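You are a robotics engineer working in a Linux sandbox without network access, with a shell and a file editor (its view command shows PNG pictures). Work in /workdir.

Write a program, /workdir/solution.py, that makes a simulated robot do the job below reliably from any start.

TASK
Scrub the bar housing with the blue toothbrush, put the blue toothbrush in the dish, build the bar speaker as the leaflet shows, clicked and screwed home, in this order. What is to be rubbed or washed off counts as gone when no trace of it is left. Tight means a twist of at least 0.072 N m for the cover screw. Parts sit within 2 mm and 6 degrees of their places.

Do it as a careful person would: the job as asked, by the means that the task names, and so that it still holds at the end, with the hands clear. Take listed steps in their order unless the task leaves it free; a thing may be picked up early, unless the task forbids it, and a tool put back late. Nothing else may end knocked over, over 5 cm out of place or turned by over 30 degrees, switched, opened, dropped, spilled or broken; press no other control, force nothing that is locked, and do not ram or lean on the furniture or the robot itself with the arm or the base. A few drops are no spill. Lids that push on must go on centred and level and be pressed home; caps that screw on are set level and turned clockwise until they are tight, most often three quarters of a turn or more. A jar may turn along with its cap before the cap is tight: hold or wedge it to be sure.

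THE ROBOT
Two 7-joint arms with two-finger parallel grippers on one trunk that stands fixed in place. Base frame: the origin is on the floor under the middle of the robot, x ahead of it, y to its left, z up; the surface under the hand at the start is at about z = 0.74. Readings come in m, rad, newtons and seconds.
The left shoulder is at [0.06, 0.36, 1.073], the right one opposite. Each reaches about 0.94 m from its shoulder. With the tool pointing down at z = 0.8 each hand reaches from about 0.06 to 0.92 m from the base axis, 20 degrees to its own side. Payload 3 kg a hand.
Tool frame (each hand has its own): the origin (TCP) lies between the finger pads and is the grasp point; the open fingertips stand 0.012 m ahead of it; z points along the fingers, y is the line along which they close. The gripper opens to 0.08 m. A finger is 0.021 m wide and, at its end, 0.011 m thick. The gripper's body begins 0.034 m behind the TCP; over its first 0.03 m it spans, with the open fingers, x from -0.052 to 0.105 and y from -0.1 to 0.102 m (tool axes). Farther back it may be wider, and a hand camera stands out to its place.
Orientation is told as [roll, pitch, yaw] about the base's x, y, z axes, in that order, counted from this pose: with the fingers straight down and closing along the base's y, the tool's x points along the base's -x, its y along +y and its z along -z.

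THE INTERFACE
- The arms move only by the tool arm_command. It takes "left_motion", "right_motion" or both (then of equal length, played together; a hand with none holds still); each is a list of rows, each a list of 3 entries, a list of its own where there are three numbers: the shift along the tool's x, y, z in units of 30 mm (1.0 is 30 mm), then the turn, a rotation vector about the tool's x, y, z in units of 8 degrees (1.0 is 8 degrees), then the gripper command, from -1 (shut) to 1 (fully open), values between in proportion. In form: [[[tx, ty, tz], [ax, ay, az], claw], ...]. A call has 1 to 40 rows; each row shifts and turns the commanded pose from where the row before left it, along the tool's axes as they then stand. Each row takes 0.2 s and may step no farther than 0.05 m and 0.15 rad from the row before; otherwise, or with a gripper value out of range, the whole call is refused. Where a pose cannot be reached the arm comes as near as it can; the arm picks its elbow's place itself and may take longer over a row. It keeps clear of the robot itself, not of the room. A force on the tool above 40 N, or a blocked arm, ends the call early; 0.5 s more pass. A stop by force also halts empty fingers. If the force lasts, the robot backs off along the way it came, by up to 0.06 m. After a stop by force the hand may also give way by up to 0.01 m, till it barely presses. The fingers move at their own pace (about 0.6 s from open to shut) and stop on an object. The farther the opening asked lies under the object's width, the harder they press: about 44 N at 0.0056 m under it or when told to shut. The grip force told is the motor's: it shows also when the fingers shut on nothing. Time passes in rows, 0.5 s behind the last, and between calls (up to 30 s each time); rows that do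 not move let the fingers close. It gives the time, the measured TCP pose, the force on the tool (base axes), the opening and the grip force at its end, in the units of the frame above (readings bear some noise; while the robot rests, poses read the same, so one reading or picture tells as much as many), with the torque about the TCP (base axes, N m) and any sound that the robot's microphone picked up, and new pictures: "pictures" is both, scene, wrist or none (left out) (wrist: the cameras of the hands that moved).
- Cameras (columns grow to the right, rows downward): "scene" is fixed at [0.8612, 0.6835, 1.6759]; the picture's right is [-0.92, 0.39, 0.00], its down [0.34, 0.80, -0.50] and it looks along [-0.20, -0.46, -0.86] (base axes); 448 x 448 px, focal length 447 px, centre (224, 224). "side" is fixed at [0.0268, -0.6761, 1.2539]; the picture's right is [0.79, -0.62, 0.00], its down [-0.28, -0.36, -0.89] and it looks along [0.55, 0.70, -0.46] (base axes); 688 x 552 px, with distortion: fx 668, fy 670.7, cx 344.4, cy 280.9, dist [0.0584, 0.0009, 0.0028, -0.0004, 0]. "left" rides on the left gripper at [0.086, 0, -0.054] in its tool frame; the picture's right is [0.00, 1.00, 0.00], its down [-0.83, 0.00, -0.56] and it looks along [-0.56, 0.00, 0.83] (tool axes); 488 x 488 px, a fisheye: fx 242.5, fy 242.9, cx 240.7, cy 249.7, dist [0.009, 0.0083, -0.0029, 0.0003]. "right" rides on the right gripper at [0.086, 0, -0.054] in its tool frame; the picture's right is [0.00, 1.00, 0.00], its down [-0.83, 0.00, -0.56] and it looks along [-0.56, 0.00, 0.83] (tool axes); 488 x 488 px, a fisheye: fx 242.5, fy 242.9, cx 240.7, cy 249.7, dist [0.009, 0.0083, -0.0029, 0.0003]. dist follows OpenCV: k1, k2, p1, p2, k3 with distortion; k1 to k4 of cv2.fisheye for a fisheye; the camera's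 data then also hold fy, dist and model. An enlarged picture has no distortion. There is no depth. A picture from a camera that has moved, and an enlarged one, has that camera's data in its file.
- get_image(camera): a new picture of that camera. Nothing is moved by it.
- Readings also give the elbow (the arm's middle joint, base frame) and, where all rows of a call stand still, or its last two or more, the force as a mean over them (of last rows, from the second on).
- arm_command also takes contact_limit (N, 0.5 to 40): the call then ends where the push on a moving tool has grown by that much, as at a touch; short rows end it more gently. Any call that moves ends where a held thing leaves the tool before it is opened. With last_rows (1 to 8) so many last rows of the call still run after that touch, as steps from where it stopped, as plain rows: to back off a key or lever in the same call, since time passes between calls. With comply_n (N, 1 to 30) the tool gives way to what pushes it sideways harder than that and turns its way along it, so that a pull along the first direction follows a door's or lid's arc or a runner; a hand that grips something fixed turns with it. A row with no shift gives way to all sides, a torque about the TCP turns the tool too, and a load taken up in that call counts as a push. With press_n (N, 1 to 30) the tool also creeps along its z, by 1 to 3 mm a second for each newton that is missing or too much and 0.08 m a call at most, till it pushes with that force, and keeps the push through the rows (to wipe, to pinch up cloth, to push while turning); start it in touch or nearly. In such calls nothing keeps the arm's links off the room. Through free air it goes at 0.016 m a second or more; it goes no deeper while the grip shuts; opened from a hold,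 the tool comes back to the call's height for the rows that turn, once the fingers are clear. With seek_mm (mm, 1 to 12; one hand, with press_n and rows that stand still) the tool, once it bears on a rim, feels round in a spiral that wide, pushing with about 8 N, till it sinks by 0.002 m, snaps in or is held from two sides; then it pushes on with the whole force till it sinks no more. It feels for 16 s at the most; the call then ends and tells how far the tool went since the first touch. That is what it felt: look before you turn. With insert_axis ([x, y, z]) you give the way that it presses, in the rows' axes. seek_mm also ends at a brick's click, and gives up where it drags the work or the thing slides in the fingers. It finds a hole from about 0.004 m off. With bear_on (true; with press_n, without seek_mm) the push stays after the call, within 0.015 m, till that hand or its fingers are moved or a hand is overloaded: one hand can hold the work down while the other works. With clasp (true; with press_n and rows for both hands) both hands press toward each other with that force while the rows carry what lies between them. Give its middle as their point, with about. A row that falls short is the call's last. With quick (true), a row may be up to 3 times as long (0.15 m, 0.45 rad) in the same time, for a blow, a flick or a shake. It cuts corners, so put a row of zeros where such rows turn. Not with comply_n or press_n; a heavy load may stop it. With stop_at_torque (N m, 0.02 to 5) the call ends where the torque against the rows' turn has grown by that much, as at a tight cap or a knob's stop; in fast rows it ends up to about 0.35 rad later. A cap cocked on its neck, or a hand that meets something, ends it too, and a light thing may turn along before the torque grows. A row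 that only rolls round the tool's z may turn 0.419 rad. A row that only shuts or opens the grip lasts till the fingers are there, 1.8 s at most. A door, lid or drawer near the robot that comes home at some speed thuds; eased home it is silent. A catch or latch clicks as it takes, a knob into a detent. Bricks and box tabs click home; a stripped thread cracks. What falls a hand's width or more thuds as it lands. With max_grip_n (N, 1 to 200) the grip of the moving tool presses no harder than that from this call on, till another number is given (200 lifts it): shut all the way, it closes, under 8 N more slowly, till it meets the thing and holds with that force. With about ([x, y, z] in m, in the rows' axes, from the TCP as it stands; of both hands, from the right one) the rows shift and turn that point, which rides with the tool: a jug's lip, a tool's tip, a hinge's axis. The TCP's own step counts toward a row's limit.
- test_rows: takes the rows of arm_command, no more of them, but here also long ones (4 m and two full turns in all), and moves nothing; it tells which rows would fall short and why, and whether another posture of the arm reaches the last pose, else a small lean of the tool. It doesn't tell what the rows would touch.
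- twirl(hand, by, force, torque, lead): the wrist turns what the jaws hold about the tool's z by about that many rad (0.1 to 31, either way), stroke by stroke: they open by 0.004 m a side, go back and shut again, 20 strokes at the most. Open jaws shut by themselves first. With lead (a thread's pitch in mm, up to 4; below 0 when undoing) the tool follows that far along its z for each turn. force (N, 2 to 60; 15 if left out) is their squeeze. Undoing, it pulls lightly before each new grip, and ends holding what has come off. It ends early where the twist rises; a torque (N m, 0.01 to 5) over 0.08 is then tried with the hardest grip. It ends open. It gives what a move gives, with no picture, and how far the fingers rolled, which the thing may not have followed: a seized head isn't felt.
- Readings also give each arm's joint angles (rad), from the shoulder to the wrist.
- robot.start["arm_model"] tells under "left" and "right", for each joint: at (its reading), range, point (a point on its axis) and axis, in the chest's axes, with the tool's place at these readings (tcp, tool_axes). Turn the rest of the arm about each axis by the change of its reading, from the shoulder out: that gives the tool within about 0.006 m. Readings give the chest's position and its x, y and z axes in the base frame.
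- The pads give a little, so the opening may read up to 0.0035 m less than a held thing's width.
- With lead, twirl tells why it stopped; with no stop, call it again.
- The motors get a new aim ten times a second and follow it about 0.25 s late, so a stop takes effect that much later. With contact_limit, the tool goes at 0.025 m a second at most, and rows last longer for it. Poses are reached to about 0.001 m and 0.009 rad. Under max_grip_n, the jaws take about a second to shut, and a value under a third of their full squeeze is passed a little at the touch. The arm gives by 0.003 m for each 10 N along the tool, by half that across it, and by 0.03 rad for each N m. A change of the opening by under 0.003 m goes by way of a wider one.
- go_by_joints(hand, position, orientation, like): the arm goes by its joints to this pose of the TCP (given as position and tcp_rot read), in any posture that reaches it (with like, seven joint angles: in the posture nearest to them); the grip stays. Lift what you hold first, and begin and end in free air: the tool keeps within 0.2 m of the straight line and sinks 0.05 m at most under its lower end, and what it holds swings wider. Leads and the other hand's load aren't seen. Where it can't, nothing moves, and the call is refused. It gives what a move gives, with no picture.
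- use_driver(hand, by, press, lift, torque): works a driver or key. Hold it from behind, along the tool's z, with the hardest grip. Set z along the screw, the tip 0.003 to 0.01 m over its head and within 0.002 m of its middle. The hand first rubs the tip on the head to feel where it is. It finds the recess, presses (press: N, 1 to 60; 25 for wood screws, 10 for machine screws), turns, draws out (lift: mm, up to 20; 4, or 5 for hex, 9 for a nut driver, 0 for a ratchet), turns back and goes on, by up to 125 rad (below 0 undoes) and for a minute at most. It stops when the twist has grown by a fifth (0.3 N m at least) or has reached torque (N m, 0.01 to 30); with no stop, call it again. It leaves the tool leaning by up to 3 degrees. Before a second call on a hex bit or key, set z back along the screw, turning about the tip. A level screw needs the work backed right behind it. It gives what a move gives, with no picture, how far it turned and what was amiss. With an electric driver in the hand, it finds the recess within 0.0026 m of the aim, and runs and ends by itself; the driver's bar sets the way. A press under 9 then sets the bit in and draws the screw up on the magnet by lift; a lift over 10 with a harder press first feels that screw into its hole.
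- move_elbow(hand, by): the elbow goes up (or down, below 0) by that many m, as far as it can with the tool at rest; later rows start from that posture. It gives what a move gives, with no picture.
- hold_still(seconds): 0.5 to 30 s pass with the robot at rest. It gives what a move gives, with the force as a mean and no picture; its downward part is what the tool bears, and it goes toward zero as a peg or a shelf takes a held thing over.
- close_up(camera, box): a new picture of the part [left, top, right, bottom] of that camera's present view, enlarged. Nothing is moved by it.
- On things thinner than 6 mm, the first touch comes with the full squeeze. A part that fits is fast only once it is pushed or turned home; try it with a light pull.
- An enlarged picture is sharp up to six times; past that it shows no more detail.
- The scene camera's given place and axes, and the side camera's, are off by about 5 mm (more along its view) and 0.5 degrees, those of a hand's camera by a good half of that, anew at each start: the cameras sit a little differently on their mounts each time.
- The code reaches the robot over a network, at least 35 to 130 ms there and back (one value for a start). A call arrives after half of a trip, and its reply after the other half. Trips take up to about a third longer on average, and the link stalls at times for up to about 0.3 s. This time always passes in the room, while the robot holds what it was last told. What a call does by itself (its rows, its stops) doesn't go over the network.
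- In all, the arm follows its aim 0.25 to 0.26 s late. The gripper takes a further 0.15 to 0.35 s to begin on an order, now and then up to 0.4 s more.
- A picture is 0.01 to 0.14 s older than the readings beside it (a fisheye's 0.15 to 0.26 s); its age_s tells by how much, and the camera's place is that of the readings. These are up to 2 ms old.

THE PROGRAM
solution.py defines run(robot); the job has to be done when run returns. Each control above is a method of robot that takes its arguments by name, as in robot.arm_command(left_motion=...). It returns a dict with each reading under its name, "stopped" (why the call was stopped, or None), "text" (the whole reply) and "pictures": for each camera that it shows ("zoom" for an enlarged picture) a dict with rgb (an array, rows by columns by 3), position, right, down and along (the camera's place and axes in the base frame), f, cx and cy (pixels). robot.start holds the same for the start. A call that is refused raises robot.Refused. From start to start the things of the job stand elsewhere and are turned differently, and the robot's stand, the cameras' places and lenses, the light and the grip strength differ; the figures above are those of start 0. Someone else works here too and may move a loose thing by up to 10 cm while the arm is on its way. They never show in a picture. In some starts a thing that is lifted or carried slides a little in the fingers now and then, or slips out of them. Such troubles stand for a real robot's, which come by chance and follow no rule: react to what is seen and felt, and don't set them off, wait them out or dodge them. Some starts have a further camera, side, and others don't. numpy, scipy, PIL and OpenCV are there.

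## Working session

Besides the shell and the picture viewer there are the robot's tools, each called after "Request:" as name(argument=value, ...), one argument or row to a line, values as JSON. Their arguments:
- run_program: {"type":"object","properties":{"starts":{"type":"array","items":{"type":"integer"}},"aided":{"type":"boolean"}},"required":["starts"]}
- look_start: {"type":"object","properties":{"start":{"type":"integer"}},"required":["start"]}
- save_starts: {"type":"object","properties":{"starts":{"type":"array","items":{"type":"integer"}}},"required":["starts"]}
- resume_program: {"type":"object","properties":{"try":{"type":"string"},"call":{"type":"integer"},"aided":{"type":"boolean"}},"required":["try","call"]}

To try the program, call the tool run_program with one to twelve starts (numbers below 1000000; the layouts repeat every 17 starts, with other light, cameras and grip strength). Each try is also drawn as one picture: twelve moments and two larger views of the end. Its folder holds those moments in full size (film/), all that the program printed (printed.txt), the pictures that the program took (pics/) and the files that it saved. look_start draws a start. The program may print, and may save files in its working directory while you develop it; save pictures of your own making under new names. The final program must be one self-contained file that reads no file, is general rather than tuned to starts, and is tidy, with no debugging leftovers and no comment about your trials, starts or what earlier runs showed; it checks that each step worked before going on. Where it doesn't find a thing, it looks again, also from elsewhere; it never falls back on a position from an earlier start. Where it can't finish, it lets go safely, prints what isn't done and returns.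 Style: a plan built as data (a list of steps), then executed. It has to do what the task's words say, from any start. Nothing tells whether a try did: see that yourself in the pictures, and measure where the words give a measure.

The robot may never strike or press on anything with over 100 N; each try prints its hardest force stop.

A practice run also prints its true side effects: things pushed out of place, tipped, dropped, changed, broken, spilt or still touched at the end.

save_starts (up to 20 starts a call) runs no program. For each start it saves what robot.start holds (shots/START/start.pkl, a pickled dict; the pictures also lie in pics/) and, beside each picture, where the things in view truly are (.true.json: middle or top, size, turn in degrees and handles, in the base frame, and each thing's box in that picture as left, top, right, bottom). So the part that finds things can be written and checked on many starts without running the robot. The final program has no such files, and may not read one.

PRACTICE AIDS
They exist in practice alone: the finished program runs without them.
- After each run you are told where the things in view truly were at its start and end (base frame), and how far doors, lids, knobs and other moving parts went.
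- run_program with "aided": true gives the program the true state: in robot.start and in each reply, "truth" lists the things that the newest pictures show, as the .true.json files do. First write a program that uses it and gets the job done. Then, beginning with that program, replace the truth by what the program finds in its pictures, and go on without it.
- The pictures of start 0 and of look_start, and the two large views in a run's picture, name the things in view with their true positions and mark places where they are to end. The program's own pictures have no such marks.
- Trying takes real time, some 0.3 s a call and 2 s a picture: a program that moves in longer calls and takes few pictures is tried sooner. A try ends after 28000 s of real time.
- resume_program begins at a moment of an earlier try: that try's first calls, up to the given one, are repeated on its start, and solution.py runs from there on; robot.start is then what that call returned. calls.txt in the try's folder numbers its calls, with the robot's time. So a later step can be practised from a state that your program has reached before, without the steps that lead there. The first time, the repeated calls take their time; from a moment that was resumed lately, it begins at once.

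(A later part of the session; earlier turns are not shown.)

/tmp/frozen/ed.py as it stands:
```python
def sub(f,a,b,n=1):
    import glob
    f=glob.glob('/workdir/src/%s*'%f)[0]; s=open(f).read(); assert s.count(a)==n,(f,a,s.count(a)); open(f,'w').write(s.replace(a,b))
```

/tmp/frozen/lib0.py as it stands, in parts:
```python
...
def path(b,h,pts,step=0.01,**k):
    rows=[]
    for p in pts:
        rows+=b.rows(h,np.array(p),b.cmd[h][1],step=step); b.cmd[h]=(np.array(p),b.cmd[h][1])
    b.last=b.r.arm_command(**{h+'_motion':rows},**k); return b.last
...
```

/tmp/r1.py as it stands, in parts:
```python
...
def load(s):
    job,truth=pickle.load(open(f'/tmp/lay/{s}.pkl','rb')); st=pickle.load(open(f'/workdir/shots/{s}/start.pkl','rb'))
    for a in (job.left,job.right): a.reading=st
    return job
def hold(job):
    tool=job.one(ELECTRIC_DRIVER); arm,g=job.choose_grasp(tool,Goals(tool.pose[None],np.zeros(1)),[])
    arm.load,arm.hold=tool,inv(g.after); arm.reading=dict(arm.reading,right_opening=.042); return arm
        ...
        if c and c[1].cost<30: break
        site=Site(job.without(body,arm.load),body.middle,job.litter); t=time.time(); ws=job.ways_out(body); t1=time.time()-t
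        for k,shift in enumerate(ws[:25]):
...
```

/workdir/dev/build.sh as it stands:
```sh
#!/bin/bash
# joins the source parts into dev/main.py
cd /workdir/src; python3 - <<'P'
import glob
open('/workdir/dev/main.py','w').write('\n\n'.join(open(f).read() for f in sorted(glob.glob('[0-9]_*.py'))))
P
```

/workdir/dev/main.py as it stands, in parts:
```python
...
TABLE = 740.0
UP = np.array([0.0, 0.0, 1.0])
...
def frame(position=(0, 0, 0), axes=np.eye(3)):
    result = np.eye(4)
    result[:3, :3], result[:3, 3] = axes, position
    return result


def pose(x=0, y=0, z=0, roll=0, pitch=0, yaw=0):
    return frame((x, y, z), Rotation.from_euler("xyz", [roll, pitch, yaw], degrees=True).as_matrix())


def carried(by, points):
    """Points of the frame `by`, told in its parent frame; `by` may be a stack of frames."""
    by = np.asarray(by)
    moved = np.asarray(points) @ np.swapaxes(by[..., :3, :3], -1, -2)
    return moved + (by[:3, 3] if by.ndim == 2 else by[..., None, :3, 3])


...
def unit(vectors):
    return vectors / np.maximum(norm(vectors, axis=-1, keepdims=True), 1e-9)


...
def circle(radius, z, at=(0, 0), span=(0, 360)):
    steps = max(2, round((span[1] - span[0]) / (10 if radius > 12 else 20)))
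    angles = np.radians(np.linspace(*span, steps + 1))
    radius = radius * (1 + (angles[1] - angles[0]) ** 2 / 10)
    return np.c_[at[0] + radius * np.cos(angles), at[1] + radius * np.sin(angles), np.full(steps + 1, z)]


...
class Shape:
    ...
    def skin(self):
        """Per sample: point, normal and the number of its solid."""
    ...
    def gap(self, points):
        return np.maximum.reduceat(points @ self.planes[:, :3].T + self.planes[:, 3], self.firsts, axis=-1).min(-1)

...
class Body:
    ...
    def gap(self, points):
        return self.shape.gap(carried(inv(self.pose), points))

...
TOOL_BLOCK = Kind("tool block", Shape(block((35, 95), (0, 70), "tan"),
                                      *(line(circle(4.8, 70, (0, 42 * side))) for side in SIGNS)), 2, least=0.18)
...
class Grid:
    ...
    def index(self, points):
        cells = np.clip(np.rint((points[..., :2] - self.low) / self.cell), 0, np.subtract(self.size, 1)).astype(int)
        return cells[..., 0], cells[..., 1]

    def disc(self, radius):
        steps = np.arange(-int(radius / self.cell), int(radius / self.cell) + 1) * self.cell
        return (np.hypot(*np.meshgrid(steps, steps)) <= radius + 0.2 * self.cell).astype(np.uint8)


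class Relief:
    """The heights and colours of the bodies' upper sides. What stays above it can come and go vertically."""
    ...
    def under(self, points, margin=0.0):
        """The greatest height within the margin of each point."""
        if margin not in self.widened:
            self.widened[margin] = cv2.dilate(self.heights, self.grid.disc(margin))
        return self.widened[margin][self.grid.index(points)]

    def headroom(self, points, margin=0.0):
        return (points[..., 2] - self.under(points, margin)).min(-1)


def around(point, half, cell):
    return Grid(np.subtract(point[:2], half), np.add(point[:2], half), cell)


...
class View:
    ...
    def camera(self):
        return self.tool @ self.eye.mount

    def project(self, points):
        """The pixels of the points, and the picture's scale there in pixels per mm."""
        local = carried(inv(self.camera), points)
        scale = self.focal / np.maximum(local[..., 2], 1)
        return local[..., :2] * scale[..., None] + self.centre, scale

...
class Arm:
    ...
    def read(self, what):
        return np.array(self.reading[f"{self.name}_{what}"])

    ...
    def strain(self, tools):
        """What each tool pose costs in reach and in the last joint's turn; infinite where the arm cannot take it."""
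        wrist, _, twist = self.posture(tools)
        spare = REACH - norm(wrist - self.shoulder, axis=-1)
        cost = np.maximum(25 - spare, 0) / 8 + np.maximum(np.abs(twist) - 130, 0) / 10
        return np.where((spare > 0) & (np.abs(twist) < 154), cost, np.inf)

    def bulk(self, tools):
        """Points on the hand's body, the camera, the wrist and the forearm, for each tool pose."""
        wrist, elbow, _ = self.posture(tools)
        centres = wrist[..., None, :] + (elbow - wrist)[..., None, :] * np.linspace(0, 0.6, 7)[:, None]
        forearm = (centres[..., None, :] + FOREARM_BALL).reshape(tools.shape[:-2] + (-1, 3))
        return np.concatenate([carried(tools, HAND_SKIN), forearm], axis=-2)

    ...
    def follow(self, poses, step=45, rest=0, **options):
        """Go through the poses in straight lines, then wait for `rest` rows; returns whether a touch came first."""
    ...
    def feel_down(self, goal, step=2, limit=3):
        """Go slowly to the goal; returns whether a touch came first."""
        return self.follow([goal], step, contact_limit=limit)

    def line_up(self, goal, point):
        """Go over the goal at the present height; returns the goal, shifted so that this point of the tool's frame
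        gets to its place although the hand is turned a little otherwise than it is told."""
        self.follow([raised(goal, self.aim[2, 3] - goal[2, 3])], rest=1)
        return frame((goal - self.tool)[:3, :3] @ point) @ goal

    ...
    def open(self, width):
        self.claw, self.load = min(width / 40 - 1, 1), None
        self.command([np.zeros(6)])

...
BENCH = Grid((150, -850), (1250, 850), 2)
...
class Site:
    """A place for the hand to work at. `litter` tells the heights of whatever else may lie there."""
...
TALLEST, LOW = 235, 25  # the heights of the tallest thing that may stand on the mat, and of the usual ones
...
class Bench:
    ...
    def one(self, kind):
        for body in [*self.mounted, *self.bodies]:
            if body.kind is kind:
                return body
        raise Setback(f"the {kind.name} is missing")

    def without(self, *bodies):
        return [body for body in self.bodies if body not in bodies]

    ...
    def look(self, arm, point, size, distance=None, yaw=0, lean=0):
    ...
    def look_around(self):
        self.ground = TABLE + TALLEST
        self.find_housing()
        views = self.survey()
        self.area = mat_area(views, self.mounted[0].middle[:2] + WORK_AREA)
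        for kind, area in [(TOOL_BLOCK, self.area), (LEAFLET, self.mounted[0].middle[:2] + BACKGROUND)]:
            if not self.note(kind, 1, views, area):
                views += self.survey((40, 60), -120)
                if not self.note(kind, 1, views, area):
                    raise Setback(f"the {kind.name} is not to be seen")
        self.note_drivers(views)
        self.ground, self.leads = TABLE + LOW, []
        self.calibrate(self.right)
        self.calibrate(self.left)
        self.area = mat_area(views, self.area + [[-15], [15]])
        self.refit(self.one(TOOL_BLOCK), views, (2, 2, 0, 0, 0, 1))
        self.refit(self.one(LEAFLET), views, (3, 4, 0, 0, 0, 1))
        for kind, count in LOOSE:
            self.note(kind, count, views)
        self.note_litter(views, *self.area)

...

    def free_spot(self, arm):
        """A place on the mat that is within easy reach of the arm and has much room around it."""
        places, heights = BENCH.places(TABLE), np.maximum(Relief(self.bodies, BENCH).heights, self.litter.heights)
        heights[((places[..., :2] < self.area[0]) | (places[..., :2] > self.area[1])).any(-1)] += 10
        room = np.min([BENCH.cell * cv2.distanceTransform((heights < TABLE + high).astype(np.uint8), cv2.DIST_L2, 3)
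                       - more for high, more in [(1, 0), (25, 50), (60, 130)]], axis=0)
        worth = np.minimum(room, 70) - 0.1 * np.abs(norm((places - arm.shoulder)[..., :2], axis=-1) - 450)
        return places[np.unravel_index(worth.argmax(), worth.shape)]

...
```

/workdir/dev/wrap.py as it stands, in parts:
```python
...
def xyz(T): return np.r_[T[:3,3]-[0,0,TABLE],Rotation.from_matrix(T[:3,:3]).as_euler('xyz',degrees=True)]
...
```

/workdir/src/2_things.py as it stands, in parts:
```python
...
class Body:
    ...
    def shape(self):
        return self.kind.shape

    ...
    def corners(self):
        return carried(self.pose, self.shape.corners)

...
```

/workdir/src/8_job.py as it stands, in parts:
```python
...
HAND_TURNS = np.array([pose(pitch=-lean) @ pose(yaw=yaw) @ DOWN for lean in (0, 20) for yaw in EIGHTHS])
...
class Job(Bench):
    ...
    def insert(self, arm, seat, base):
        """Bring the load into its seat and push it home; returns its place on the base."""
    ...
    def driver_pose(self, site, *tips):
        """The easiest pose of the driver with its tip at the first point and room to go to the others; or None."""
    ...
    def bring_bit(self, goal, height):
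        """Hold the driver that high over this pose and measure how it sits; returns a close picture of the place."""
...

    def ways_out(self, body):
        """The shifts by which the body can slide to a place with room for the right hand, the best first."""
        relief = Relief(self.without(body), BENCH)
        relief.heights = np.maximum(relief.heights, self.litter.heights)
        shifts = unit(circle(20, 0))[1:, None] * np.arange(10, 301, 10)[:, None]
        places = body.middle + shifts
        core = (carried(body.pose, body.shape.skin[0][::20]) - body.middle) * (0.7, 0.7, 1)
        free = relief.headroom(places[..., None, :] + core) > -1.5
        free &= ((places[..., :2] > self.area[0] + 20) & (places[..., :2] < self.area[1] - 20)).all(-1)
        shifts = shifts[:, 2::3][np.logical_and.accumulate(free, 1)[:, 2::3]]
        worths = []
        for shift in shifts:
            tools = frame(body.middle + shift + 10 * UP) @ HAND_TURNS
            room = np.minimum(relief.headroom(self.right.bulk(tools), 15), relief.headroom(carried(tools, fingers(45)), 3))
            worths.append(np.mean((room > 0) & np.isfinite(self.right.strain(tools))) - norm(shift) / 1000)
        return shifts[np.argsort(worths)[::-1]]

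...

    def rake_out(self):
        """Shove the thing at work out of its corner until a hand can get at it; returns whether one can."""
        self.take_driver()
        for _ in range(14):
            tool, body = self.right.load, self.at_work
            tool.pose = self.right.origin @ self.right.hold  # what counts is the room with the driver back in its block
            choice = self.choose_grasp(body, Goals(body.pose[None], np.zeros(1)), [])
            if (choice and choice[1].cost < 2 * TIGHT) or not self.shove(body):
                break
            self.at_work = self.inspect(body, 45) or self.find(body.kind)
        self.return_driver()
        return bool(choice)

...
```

View /tmp/a.png

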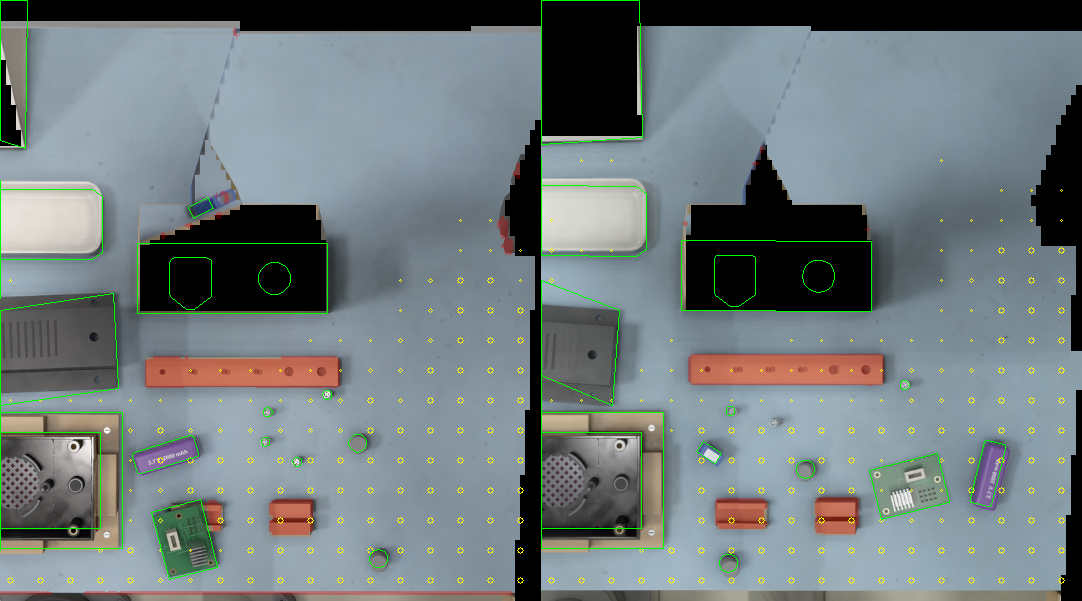

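```bash
cd /workdir; cat > /tmp/r3.py <<'E'
exec(open('/tmp/r1.py').read().split("if __name__")[0])
ims=[]
for s in (11,14,16):
  job=load(s); H=job.one(HOUSING).pose[:3,3]; p=H+(265,-320,10); n=0
  for v in job.views:
    u,sc=v.project(p)
    if (u>0).all() and (u<488).all() and n<3:
        h=int(110*sc); im=cv2.getRectSubPix(v.rgb,(2*h,2*h),tuple(map(float,u))); ims.append(cv2.resize(im,(420,420),interpolation=cv2.INTER_CUBIC)); print(s,v.name,sc,v.camera[:3,3]-H); n+=1
  ims+= [ims[0]*0]*(3-n)
cv2.imwrite('/tmp/a.png',np.vstack([np.hstack(ims[i:i+3]) for i in range(0,len(ims),3)])[...,::-1])
E
OMP_NUM_THREADS=1 python3 /tmp/r3.py
```

```text
11 L11 s5 0.9244761183707246 [ 72.6 203.4 344.4]
11 L11 s7 1.317911797647145 [  69.4 -227.5  348.6]
11 L11 s9 1.3213051141555086 [  69.8 -468.7  347.7]
14 L14 s7 1.3602710976596373 [  87.  -216.8  346. ]
14 L14 s9 1.3616244222130938 [  86.  -457.7  344.5]
16 L16 s7 1.3577901079360362 [  86.7 -221.2  347.5]
16 L16 s9 1.3630115578389186 [  87.6 -461.1  345.6][ WARN:0@1.666] global loadsave.cpp:1063 imwrite_ Unsupported depth image for selected encoder is fallbacked to CV_8U.
```

View /tmp/a.png

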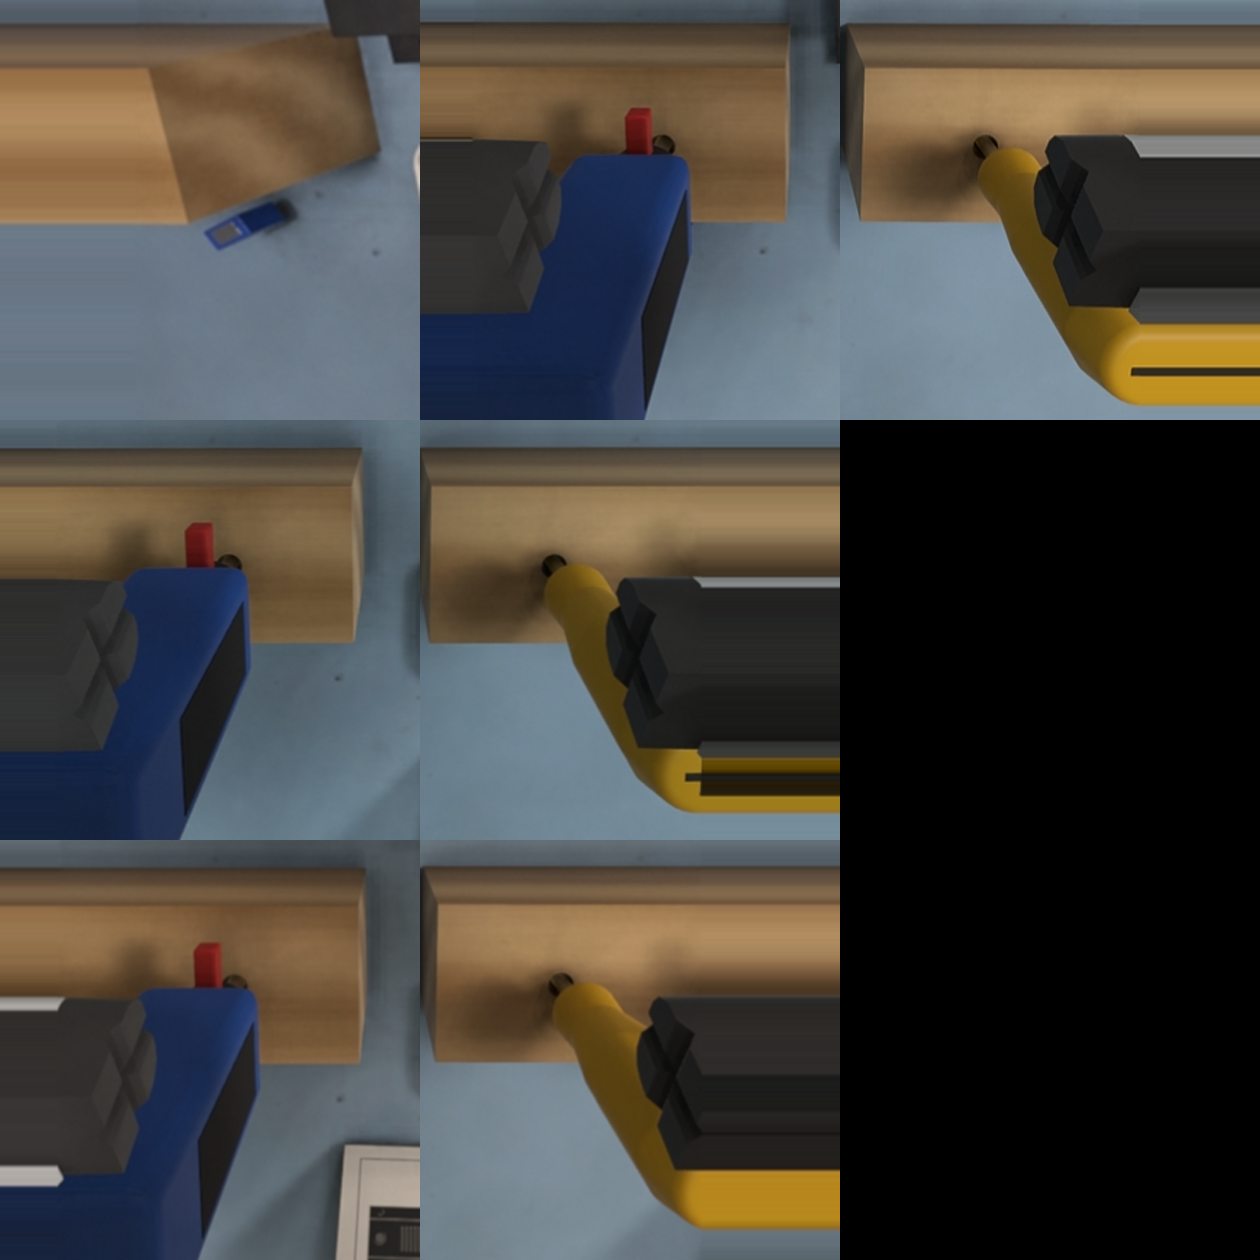

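```bash
cd /workdir; python3 - <<'P'
import sys; sys.path.insert(0,'dev')
from ed import sub
s=open('src/8_job.py').read()
a=s.index('    def ways_out(self, body):'); b=s.index('    def rake_out(self):')
new='''    def ways_out(self, body, stroke):
        """The directions in which a stroke brings the body nearer to a place with room for the hand, best first."""
        clutter, relief = self.clutter(body), Relief(self.without(body), BENCH)
        passable = clutter.under(BENCH.places(), body.shape.radius) < body.corners[:, 2].min() + 2
        far = np.full(BENCH.size, 1e4, np.float32)
        for place in around(body.middle, 360, 30).places(TABLE + 20).reshape(-1, 3):
            tools = frame(place) @ HAND_TURNS
            if passable[BENCH.index(place)] and len(tools := tools[np.isfinite(self.right.strain(tools))]) > 4:
                if (relief.headroom(self.right.bulk(tools), 15) > 0).sum() > 4:
                    far[BENCH.index(place)] = 0
        for _ in range(90):
            far = np.where(passable, np.minimum(far, cv2.erode(far, BENCH.disc(6)) + 6), far)
        far = np.minimum(far, cv2.erode(far, BENCH.disc(body.shape.radius + 6)) + 60)
        ways = unit(circle(20, 0))[1:]
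        paths = body.middle + ways[:, None] * np.linspace(0, stroke, 8)[:, None]
        core = (carried(body.pose, body.shape.skin[0][::20]) - body.middle) * (0.7, 0.7, 1)
        free = (relief.headroom(paths[..., None, :] + core) > -1.5).all(1)
        left = far[BENCH.index(paths[:, 3:])].mean(1)
        return [ways[k] for k in np.argsort(left) if free[k] and left[k] < min(far[BENCH.index(body.middle)], 1e3) + 5]

    def shove(self, body):
        """Push the body a little way with the driver's bit; returns whether there was a way to."""
        arm, floor, stroke = self.right, body.corners[:, 2].min(), max(2 * body.shape.radius, 25)
        site = Site(self.without(body, arm.load), body.middle, self.litter)
        for way in self.ways_out(body, stroke):
            behind = body.middle - way * np.arange(100)[:, None]
            start = np.r_[behind[np.argmax(body.gap(behind) > 7), :2], floor + 2.5]
            goal = self.driver_pose(site, *(start + way * length for length in np.linspace(0, stroke + 4, 3)))
            if goal is not None:
                self.bring_bit(goal, 25)
                arm.feel_down(arm.line_up(goal @ inv(arm.hold), arm.hold[:3, 3]), 4)
                arm.feel_down(frame(way * (stroke + 4)) @ arm.aim, 4, 4)
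                arm.follow([frame(-4 * way) @ arm.aim, frame(30 * UP - 4 * way) @ arm.aim])
                body.pose = frame(way * stroke) @ body.pose
                return True
        return False

'''
open('src/8_job.py','w').write(s[:a]+new+s[b:])
sub('8','for _ in range(14):','for _ in range(16):')
sub('7','''        places, heights = BENCH.places(TABLE), np.maximum(Relief(self.bodies, BENCH).heights, self.litter.heights)
        heights[((places[..., :2] < self.area[0]) | (places[..., :2] > self.area[1])).any(-1)] += 10
''','''        places, heights = BENCH.places(TABLE), self.clutter().heights
''')
sub('7','''    def free_spot(self, arm):
''','''    def clutter(self, *without):
        """A relief of all but these bodies, in which the litter and the table beyond the mat stand out as well."""
        relief, places = Relief(self.without(*without), BENCH), BENCH.places()[..., :2]
        relief.heights = np.maximum(relief.heights, self.litter.heights)
        relief.heights[((places < self.area[0]) | (places > self.area[1])).any(-1)] += 10
        return relief

    def free_spot(self, arm):
''')
sub('7','''        self.ground, self.leads = TABLE + LOW, []
''','''        self.ground, self.leads = TABLE + LOW, []
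        views.append(self.look(self.right, self.one(TOOL_BLOCK).pose[:3, 3] + (52, 0, 0), 260, 280, 180))
''')
P
bash dev/build.sh
python3 - <<'P'
s=open('/tmp/r1.py').read()
a=s.index("        site=Site(")
s=s[:a]+'''        stroke=max(2*body.shape.radius,25); site=Site(job.without(body,arm.load),body.middle,job.litter); t=time.time(); ws=job.ways_out(body,stroke); t1=time.time()-t; goal=None
        for k,way in enumerate(ws):
            behind = body.middle - way * np.arange(100)[:, None]
            start = np.r_[behind[np.argmax(body.gap(behind) > 7), :2], body.corners[:,2].min() + 2.5]
            goal = job.driver_pose(site, *(start + way * length for length in np.linspace(0, stroke + 4, 3)))
            if goal is not None: break
        print('    way',len(ws),k,goal is not None and xyz(goal)[3:],'%.1f %.1fs'%(t1,time.time()-t-t1))
        if goal is None: break
        body.pose=frame(way*stroke)@body.pose
'''
open('/tmp/r1.py','w').write(s)
P
export OMP_NUM_THREADS=1; timeout 280 python3 /tmp/r1.py
```

```text
3 battery [ 316.  -383.6    9. ] none 11.3s
    way 14 0 [  6.   0. -90.] 1.0 0.6s
3 battery [ 316.  -450.5    9. ] [ -3.  -1.  18.   5. -20.  -0.] open 32 cost 13.2 2.2s
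11 blue plug [ 272.4 -300.1    9.8] none 2.7s
    way 24 0 [-0. -9.  0.] 1.4 0.2s
11 blue plug [ 303.4 -294.7    9.8] none 2.2s
    way 9 0 [ 13.   0. -90.] 1.4 0.2s
11 blue plug [ 308.8 -325.7    9.8] none 2.2s
    way 10 0 [ 13.   0. -90.] 1.3 0.2s
11 blue plug [ 288.6 -349.8    9.8] none 2.0s
    way 20 0 [  9.  -0. -90.] 1.5 0.3s
11 blue plug [ 272.9 -377.     9.8] none 2.4s
    way 13 0 [   4.3    4.2 -134.8] 1.6 0.4s
11 blue plug [ 257.1 -404.2    9.8] none 3.2s
    way 10 0 [-2.8 -2.8 45.1] 1.5 0.4s
11 blue plug [ 251.7 -435.2    9.8] none 5.0s
    way 12 0 [-0. -4.  0.] 1.5 0.6s
11 blue plug [ 240.9 -464.8    9.8] [ -2.  -8.  23. -15. -10.  90.] open 22 cost 40.5 6.5s
    way 20 0 [  2.   0. -90.] 1.7 0.7s
11 blue plug [ 225.2 -492.     9.8] [-0. -0. 21.  0. -0. 90.] open 22 cost 16.7 1.7s
6 blue plug [-81.7 -68.9   5.9] [ -8.   7.  10.  90.   0. -90.] open 29 cost 20.5 0.9s
9 blue plug [ 215.  -230.1    9.9] none 3.9s
    way 16 0 [  0.  -6. -90.] 1.7 0.9s
9 blue plug [ 185.4 -219.4    9.9] [ 4. -1. 24.  5. 45. -0.] open 27 cost 34.0 5.8s
    way 2 0 [  0.   0. -90.] 1.8 1.9s
9 blue plug [ 155.9 -230.1    9.9] none 7.4s
    way 4 0 [  0.   0. -90.] 1.9 1.9s
9 blue plug [ 155.9 -261.6    9.9] [  0.   4.  23.   0. -30. -90.] open 17 cost 33.4 2.5s
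    way 5 0 [  0.   0. -90.] 2.0 1.8s
9 blue plug [ 150.4 -292.6    9.9] [  0.   7.  22.   0. -30. -90.] open 22 cost 27.6 2.4s
```

```bash
cd /workdir; cat > dev/multi <<'E'
#!/bin/bash
# multi "{start: dict(wrap.run arguments)}" : dev stub with arguments for each start
bash /workdir/dev/build.sh; python3 -c "import sys; sys.path.insert(0,'/workdir/dev'); import wrap"
cat > /workdir/solution.py <<F
import sys,os; sys.path.insert(0,'/workdir/dev')
import wrap
def run(robot):
    k=$1[int(os.getcwd().split('start')[-1])]
    for n,v in k.pop('set',{}).items(): setattr(wrap.main,n,v)
    wrap.run(robot,**k)
F
E
chmod +x dev/multi; dev/multi "{14:dict(steps=[0,16,19,20],cap=1300,set=dict(TIGHT=-1)),11:dict(steps=[0,7,10],cap=1400),3:dict(steps=[0,4],cap=900),6:dict(steps=[0,7,10],cap=800)}"; python3 -m pyflakes dev/main.py 2>&1 | head; cat solution.py
```

```text
python3.13: No module named pyflakes
import sys,os; sys.path.insert(0,'/workdir/dev')
import wrap
def run(robot):
    k={14:dict(steps=[0,16,19,20],cap=1300,set=dict(TIGHT=-1)),11:dict(steps=[0,7,10],cap=1400),3:dict(steps=[0,4],cap=900),6:dict(steps=[0,7,10],cap=800)}[int(os.getcwd().split('start')[-1])]
    for n,v in k.pop('set',{}).items(): setattr(wrap.main,n,v)
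    wrap.run(robot,**k)
```

```bash
cd /workdir; cat > dev/check.py <<'E'
"""undefined names, unused names, long lines"""
import ast,builtins,re,sys,dis,types
sys.path.insert(0,'/workdir/dev'); import main
src=open('/workdir/dev/main.py').read(); tree=ast.parse(src)
def walk(c):
    yield c
    for k in c.co_consts:
        if isinstance(k,types.CodeType): yield from walk(k)
for c in walk(compile(src,'m','exec')):
    for i in dis.get_instructions(c):
        if i.opname=='LOAD_GLOBAL' and not hasattr(main,i.argval) and not hasattr(builtins,i.argval): print('undefined',c.co_name,i.argval)
stored={n.attr for n in ast.walk(tree) if isinstance(n,ast.Attribute) and isinstance(n.ctx,ast.Store)}|{n.name for n in ast.walk(tree) if isinstance(n,ast.FunctionDef)}|{n.target.id for n in ast.walk(tree) if isinstance(n,ast.AnnAssign)}
for n in ast.walk(tree):
    if isinstance(n,ast.Attribute) and isinstance(n.value,ast.Name) and n.value.id in('self','arm','body','job','screw','seat','fit','view','site','kind','grip') and n.attr not in stored: print('attr',n.lineno,n.value.id,n.attr)
for name in [n.name for n in ast.walk(tree) if isinstance(n,(ast.FunctionDef,ast.ClassDef))]+[k for k in vars(main) if not k.startswith('_')]+list(stored):
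    if len(re.findall(r'\b%s\b'%name,src))<2 and name not in('run','__post_init__'): print('unused',name)
print('long lines',[k+1 for k,l in enumerate(src.split('\n')) if len(l)>120])
E
python3 dev/check.py
```

```text
long lines [117, 380, 904, 954, 1090]
```

Request:
run_program(
  starts=[14,11,3,6],
)

```text
start 14: the program ran to its end; ended at 666 s after 211 calls; force stops 0; side effects: bar tools power is still touched; picture: runs/053_start14/film.png
truly, at the start (base frame, m): blue toothbrush middle [0.81, 0.129, 0.758], turned -90.0 degrees; bar housing middle [0.565, -0.03, 0.764], turned -90.0 degrees; bar dish top [0.825, -0.115, 0.744], turned -90.0 degrees; bar cover middle [0.701, -0.004, 0.754], turned -94.0 degrees; driver gasket middle [0.53, 0.361, 0.752], turned -90.0 degrees; bar driver middle [0.677, 0.423, 0.753], turned -138.0 degrees; bass tube middle [0.84, 0.311, 0.755], turned 23.0 degrees; driver gasket middle [0.533, 0.271, 0.752], turned -92.0 degrees; bar driver middle [0.861, 0.397, 0.753], turned -109.0 degrees; bass tube middle [0.586, 0.21, 0.755], turned 83.0 degrees; bar battery middle [0.57, -0.578, 0.749], turned -105.0 degrees; main board middle [0.558, -0.498, 0.747], turned -76.0 degrees; driver clamp middle [0.669, 0.301, 0.751], turned -39.0 degrees; rubber foot middle [0.574, -0.394, 0.747], turned 78.0 degrees; driver clamp middle [0.565, 0.441, 0.751], turned -179.0 degrees; rubber foot middle [0.48, -0.318, 0.747], turned -157.0 degrees
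truly, at the end (base frame, m): blue toothbrush middle [0.81, 0.129, 0.758], turned -90.0 degrees; bar housing middle [0.566, -0.03, 0.764], turned -90.0 degrees; bar dish top [0.825, -0.115, 0.744], turned -90.0 degrees; bar cover middle [0.565, -0.03, 0.785], turned -90.0 degrees; driver gasket middle [0.53, 0.361, 0.752], turned -90.0 degrees; bar driver middle [0.677, 0.423, 0.753], turned -138.0 degrees; bass tube middle [0.84, 0.311, 0.755], turned 23.0 degrees; driver gasket middle [0.533, 0.271, 0.752], turned -92.0 degrees; bar driver middle [0.861, 0.397, 0.753], turned -109.0 degrees; bass tube middle [0.586, 0.21, 0.755], turned 83.0 degrees; bar battery middle [0.57, -0.578, 0.749], turned -105.0 degrees; main board middle [0.558, -0.498, 0.747], turned -76.0 degrees; driver clamp middle [0.669, 0.301, 0.751], turned -39.0 degrees; rubber foot middle [0.574, -0.394, 0.747], turned 78.0 degrees; driver clamp middle [0.565, 0.441, 0.751], turned -179.0 degrees; rubber foot middle [0.48, -0.318, 0.747], turned -157.0 degrees
time cap at 19
calls 211 sim 666.0 real 1321

start 11: the program ran to its end; ended at 702 s after 252 calls; force stops 0; side effects: bar tools power is still touched; picture: runs/053_start11/film.png
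truly, at the start (base frame, m): blue toothbrush middle [0.86, 0.179, 0.758], turned -90.0 degrees; bar housing middle [0.615, 0.02, 0.764], turned -90.0 degrees; bar dish top [0.875, -0.065, 0.744], turned -90.0 degrees; bar cover middle [0.749, 0.002, 0.754], turned -88.0 degrees; driver gasket middle [0.579, 0.411, 0.752], turned -86.0 degrees; bar driver middle [0.829, 0.343, 0.753], turned -18.0 degrees; bass tube middle [0.767, 0.447, 0.755], turned 117.0 degrees; driver gasket middle [0.578, 0.317, 0.752], turned -97.0 degrees; bar driver middle [0.7, 0.373, 0.753], turned 128.0 degrees; bass tube middle [0.906, 0.464, 0.755], turned -124.0 degrees; bar battery middle [0.642, -0.25, 0.749], turned -163.0 degrees; main board middle [0.556, -0.268, 0.755], turned 15.0 degrees; driver clamp middle [0.821, 0.491, 0.751], turned -101.0 degrees; rubber foot middle [0.537, -0.462, 0.747], turned 95.0 degrees; driver clamp middle [0.663, 0.489, 0.751], turned 52.0 degrees; rubber foot middle [0.653, -0.442, 0.747], turned 40.0 degrees
truly, at the end (base frame, m): blue toothbrush middle [0.86, 0.179, 0.758], turned -90.0 degrees; bar housing middle [0.615, 0.02, 0.764], turned -90.0 degrees; bar dish top [0.875, -0.065, 0.744], turned -90.0 degrees; bar cover middle [0.749, 0.002, 0.754], turned -88.0 degrees; driver gasket middle [0.579, 0.411, 0.752], turned -86.0 degrees; bar driver middle [0.829, 0.343, 0.753], turned -18.0 degrees; bass tube middle [0.767, 0.447, 0.755], turned 117.0 degrees; driver gasket middle [0.578, 0.317, 0.752], turned -97.0 degrees; bar driver middle [0.7, 0.373, 0.753], turned 128.0 degrees; bass tube middle [0.906, 0.464, 0.755], turned -124.0 degrees; bar battery middle [0.642, -0.25, 0.749], turned -163.0 degrees; main board middle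 [0.615, 0.02, 0.773], turned -90.0 degrees; driver clamp middle [0.821, 0.491, 0.751], turned -101.0 degrees; rubber foot middle [0.537, -0.462, 0.747], turned 95.0 degrees; driver clamp middle [0.663, 0.489, 0.751], turned 52.0 degrees; rubber foot middle [0.653, -0.442, 0.747], turned 40.0 degrees
/workdir/dev/wrap.py:39: UserWarning: Gimbal lock detected. Setting third angle to zero since it is not possible to uniquely determine all angles.
  if after: after(r,*a,**k)
time cap at 10
calls 252 sim 702.3 real 1415

start 3: the program ran to its end; ended at 378 s after 115 calls; force stops 0; side effects: none; picture: runs/053_start3/film.png
truly, at the start (base frame, m): blue toothbrush middle [0.81, 0.129, 0.758], turned -90.0 degrees; bar housing middle [0.565, -0.03, 0.764], turned -90.0 degrees; bar dish top [0.825, -0.115, 0.744], turned -90.0 degrees; bar cover middle [0.691, -0.046, 0.754], turned -90.0 degrees; driver gasket middle [0.538, 0.366, 0.752], turned -90.0 degrees; bar driver middle [0.642, 0.359, 0.753], turned -9.0 degrees; bass tube middle [0.639, 0.459, 0.755], turned -14.0 degrees; driver gasket middle [0.53, 0.269, 0.752], turned -90.0 degrees; bar driver middle [0.611, 0.248, 0.753], turned 72.0 degrees; bass tube middle [0.684, 0.47, 0.755], turned -6.0 degrees; bar battery middle [0.876, -0.42, 0.749], turned 92.0 degrees; main board middle [0.523, -0.488, 0.747], turned -89.0 degrees; driver clamp middle [0.863, 0.378, 0.751], turned -112.0 degrees; rubber foot middle [0.634, -0.384, 0.747], turned -83.0 degrees; driver clamp middle [0.79, 0.297, 0.751], turned -76.0 degrees; rubber foot middle [0.583, -0.287, 0.747], turned -111.0 degrees
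truly, at the end (base frame, m): blue toothbrush middle [0.81, 0.129, 0.758], turned -90.0 degrees; bar housing middle [0.565, -0.03, 0.764], turned -90.0 degrees; bar dish top [0.825, -0.115, 0.744], turned -90.0 degrees; bar cover middle [0.691, -0.046, 0.754], turned -90.0 degrees; driver gasket middle [0.538, 0.366, 0.752], turned -90.0 degrees; bar driver middle [0.642, 0.359, 0.753], turned -9.0 degrees; bass tube middle [0.639, 0.459, 0.755], turned -14.0 degrees; driver gasket middle [0.53, 0.269, 0.752], turned -90.0 degrees; bar driver middle [0.611, 0.248, 0.753], turned 72.0 degrees; bass tube middle [0.684, 0.47, 0.755], turned -6.0 degrees; bar battery middle [0.875, -0.485, 0.749], turned 84.0 degrees; main board middle [0.523, -0.488, 0.747], turned -89.0 degrees; driver clamp middle [0.863, 0.378, 0.751], turned -112.0 degrees; rubber foot middle [0.634, -0.384, 0.747], turned -83.0 degrees; driver clamp middle [0.79, 0.297, 0.751], turned -76.0 degrees; rubber foot middle [0.583, -0.287, 0.747], turned -111.0 degrees
time cap at 4
calls 115 sim 377.9 real 907

start 6: the program ran to its end; ended at 296 s after 124 calls; force stops 0; side effects: none; picture: runs/053_start6/film.png
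truly, at the start (base frame, m): blue toothbrush middle [0.66, 0.229, 0.758], turned -90.0 degrees; bar housing middle [0.415, 0.07, 0.764], turned -90.0 degrees; bar dish top [0.675, -0.015, 0.744], turned -90.0 degrees; bar cover middle [0.548, 0.06, 0.754], turned -85.0 degrees; driver gasket middle [0.383, 0.466, 0.752], turned -88.0 degrees; bar driver middle [0.771, 0.37, 0.753], turned 33.0 degrees; bass tube middle [0.655, 0.531, 0.755], turned -2.0 degrees; driver gasket middle [0.38, 0.369, 0.752], turned -90.0 degrees; bar driver middle [0.579, 0.519, 0.753], turned -99.0 degrees; bass tube middle [0.476, 0.498, 0.755], turned 105.0 degrees; bar battery middle [0.446, -0.41, 0.749], turned -110.0 degrees; main board middle [0.42, -0.282, 0.747], turned 140.0 degrees; driver clamp middle [0.546, 0.399, 0.751], turned 80.0 degrees; rubber foot middle [0.567, -0.303, 0.747], turned -57.0 degrees; driver clamp middle [0.621, 0.443, 0.751], turned -22.0 degrees; rubber foot middle [0.351, -0.363, 0.747], turned -53.0 degrees
truly, at the end (base frame, m): blue toothbrush middle [0.66, 0.229, 0.758], turned -90.0 degrees; bar housing middle [0.414, 0.069, 0.764], turned -90.0 degrees; bar dish top [0.675, -0.015, 0.744], turned -90.0 degrees; bar cover middle [0.548, 0.06, 0.754], turned -85.0 degrees; driver gasket middle [0.383, 0.466, 0.752], turned -88.0 degrees; bar driver middle [0.771, 0.37, 0.753], turned 33.0 degrees; bass tube middle [0.655, 0.531, 0.755], turned -2.0 degrees; driver gasket middle [0.38, 0.369, 0.752], turned -90.0 degrees; bar driver middle [0.579, 0.519, 0.753], turned -99.0 degrees; bass tube middle [0.476, 0.498, 0.755], turned 105.0 degrees; bar battery middle [0.446, -0.41, 0.749], turned -110.0 degrees; main board middle [0.414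, 0.069, 0.773], turned -90.0 degrees; driver clamp middle [0.546, 0.399, 0.751], turned 80.0 degrees; rubber foot middle [0.567, -0.303, 0.747], turned -57.0 degrees; driver clamp middle [0.621, 0.443, 0.751], turned -22.0 degrees; rubber foot middle [0.351, -0.363, 0.747], turned -53.0 degrees
time cap at 10
calls 124 sim 296.3 real 813
```

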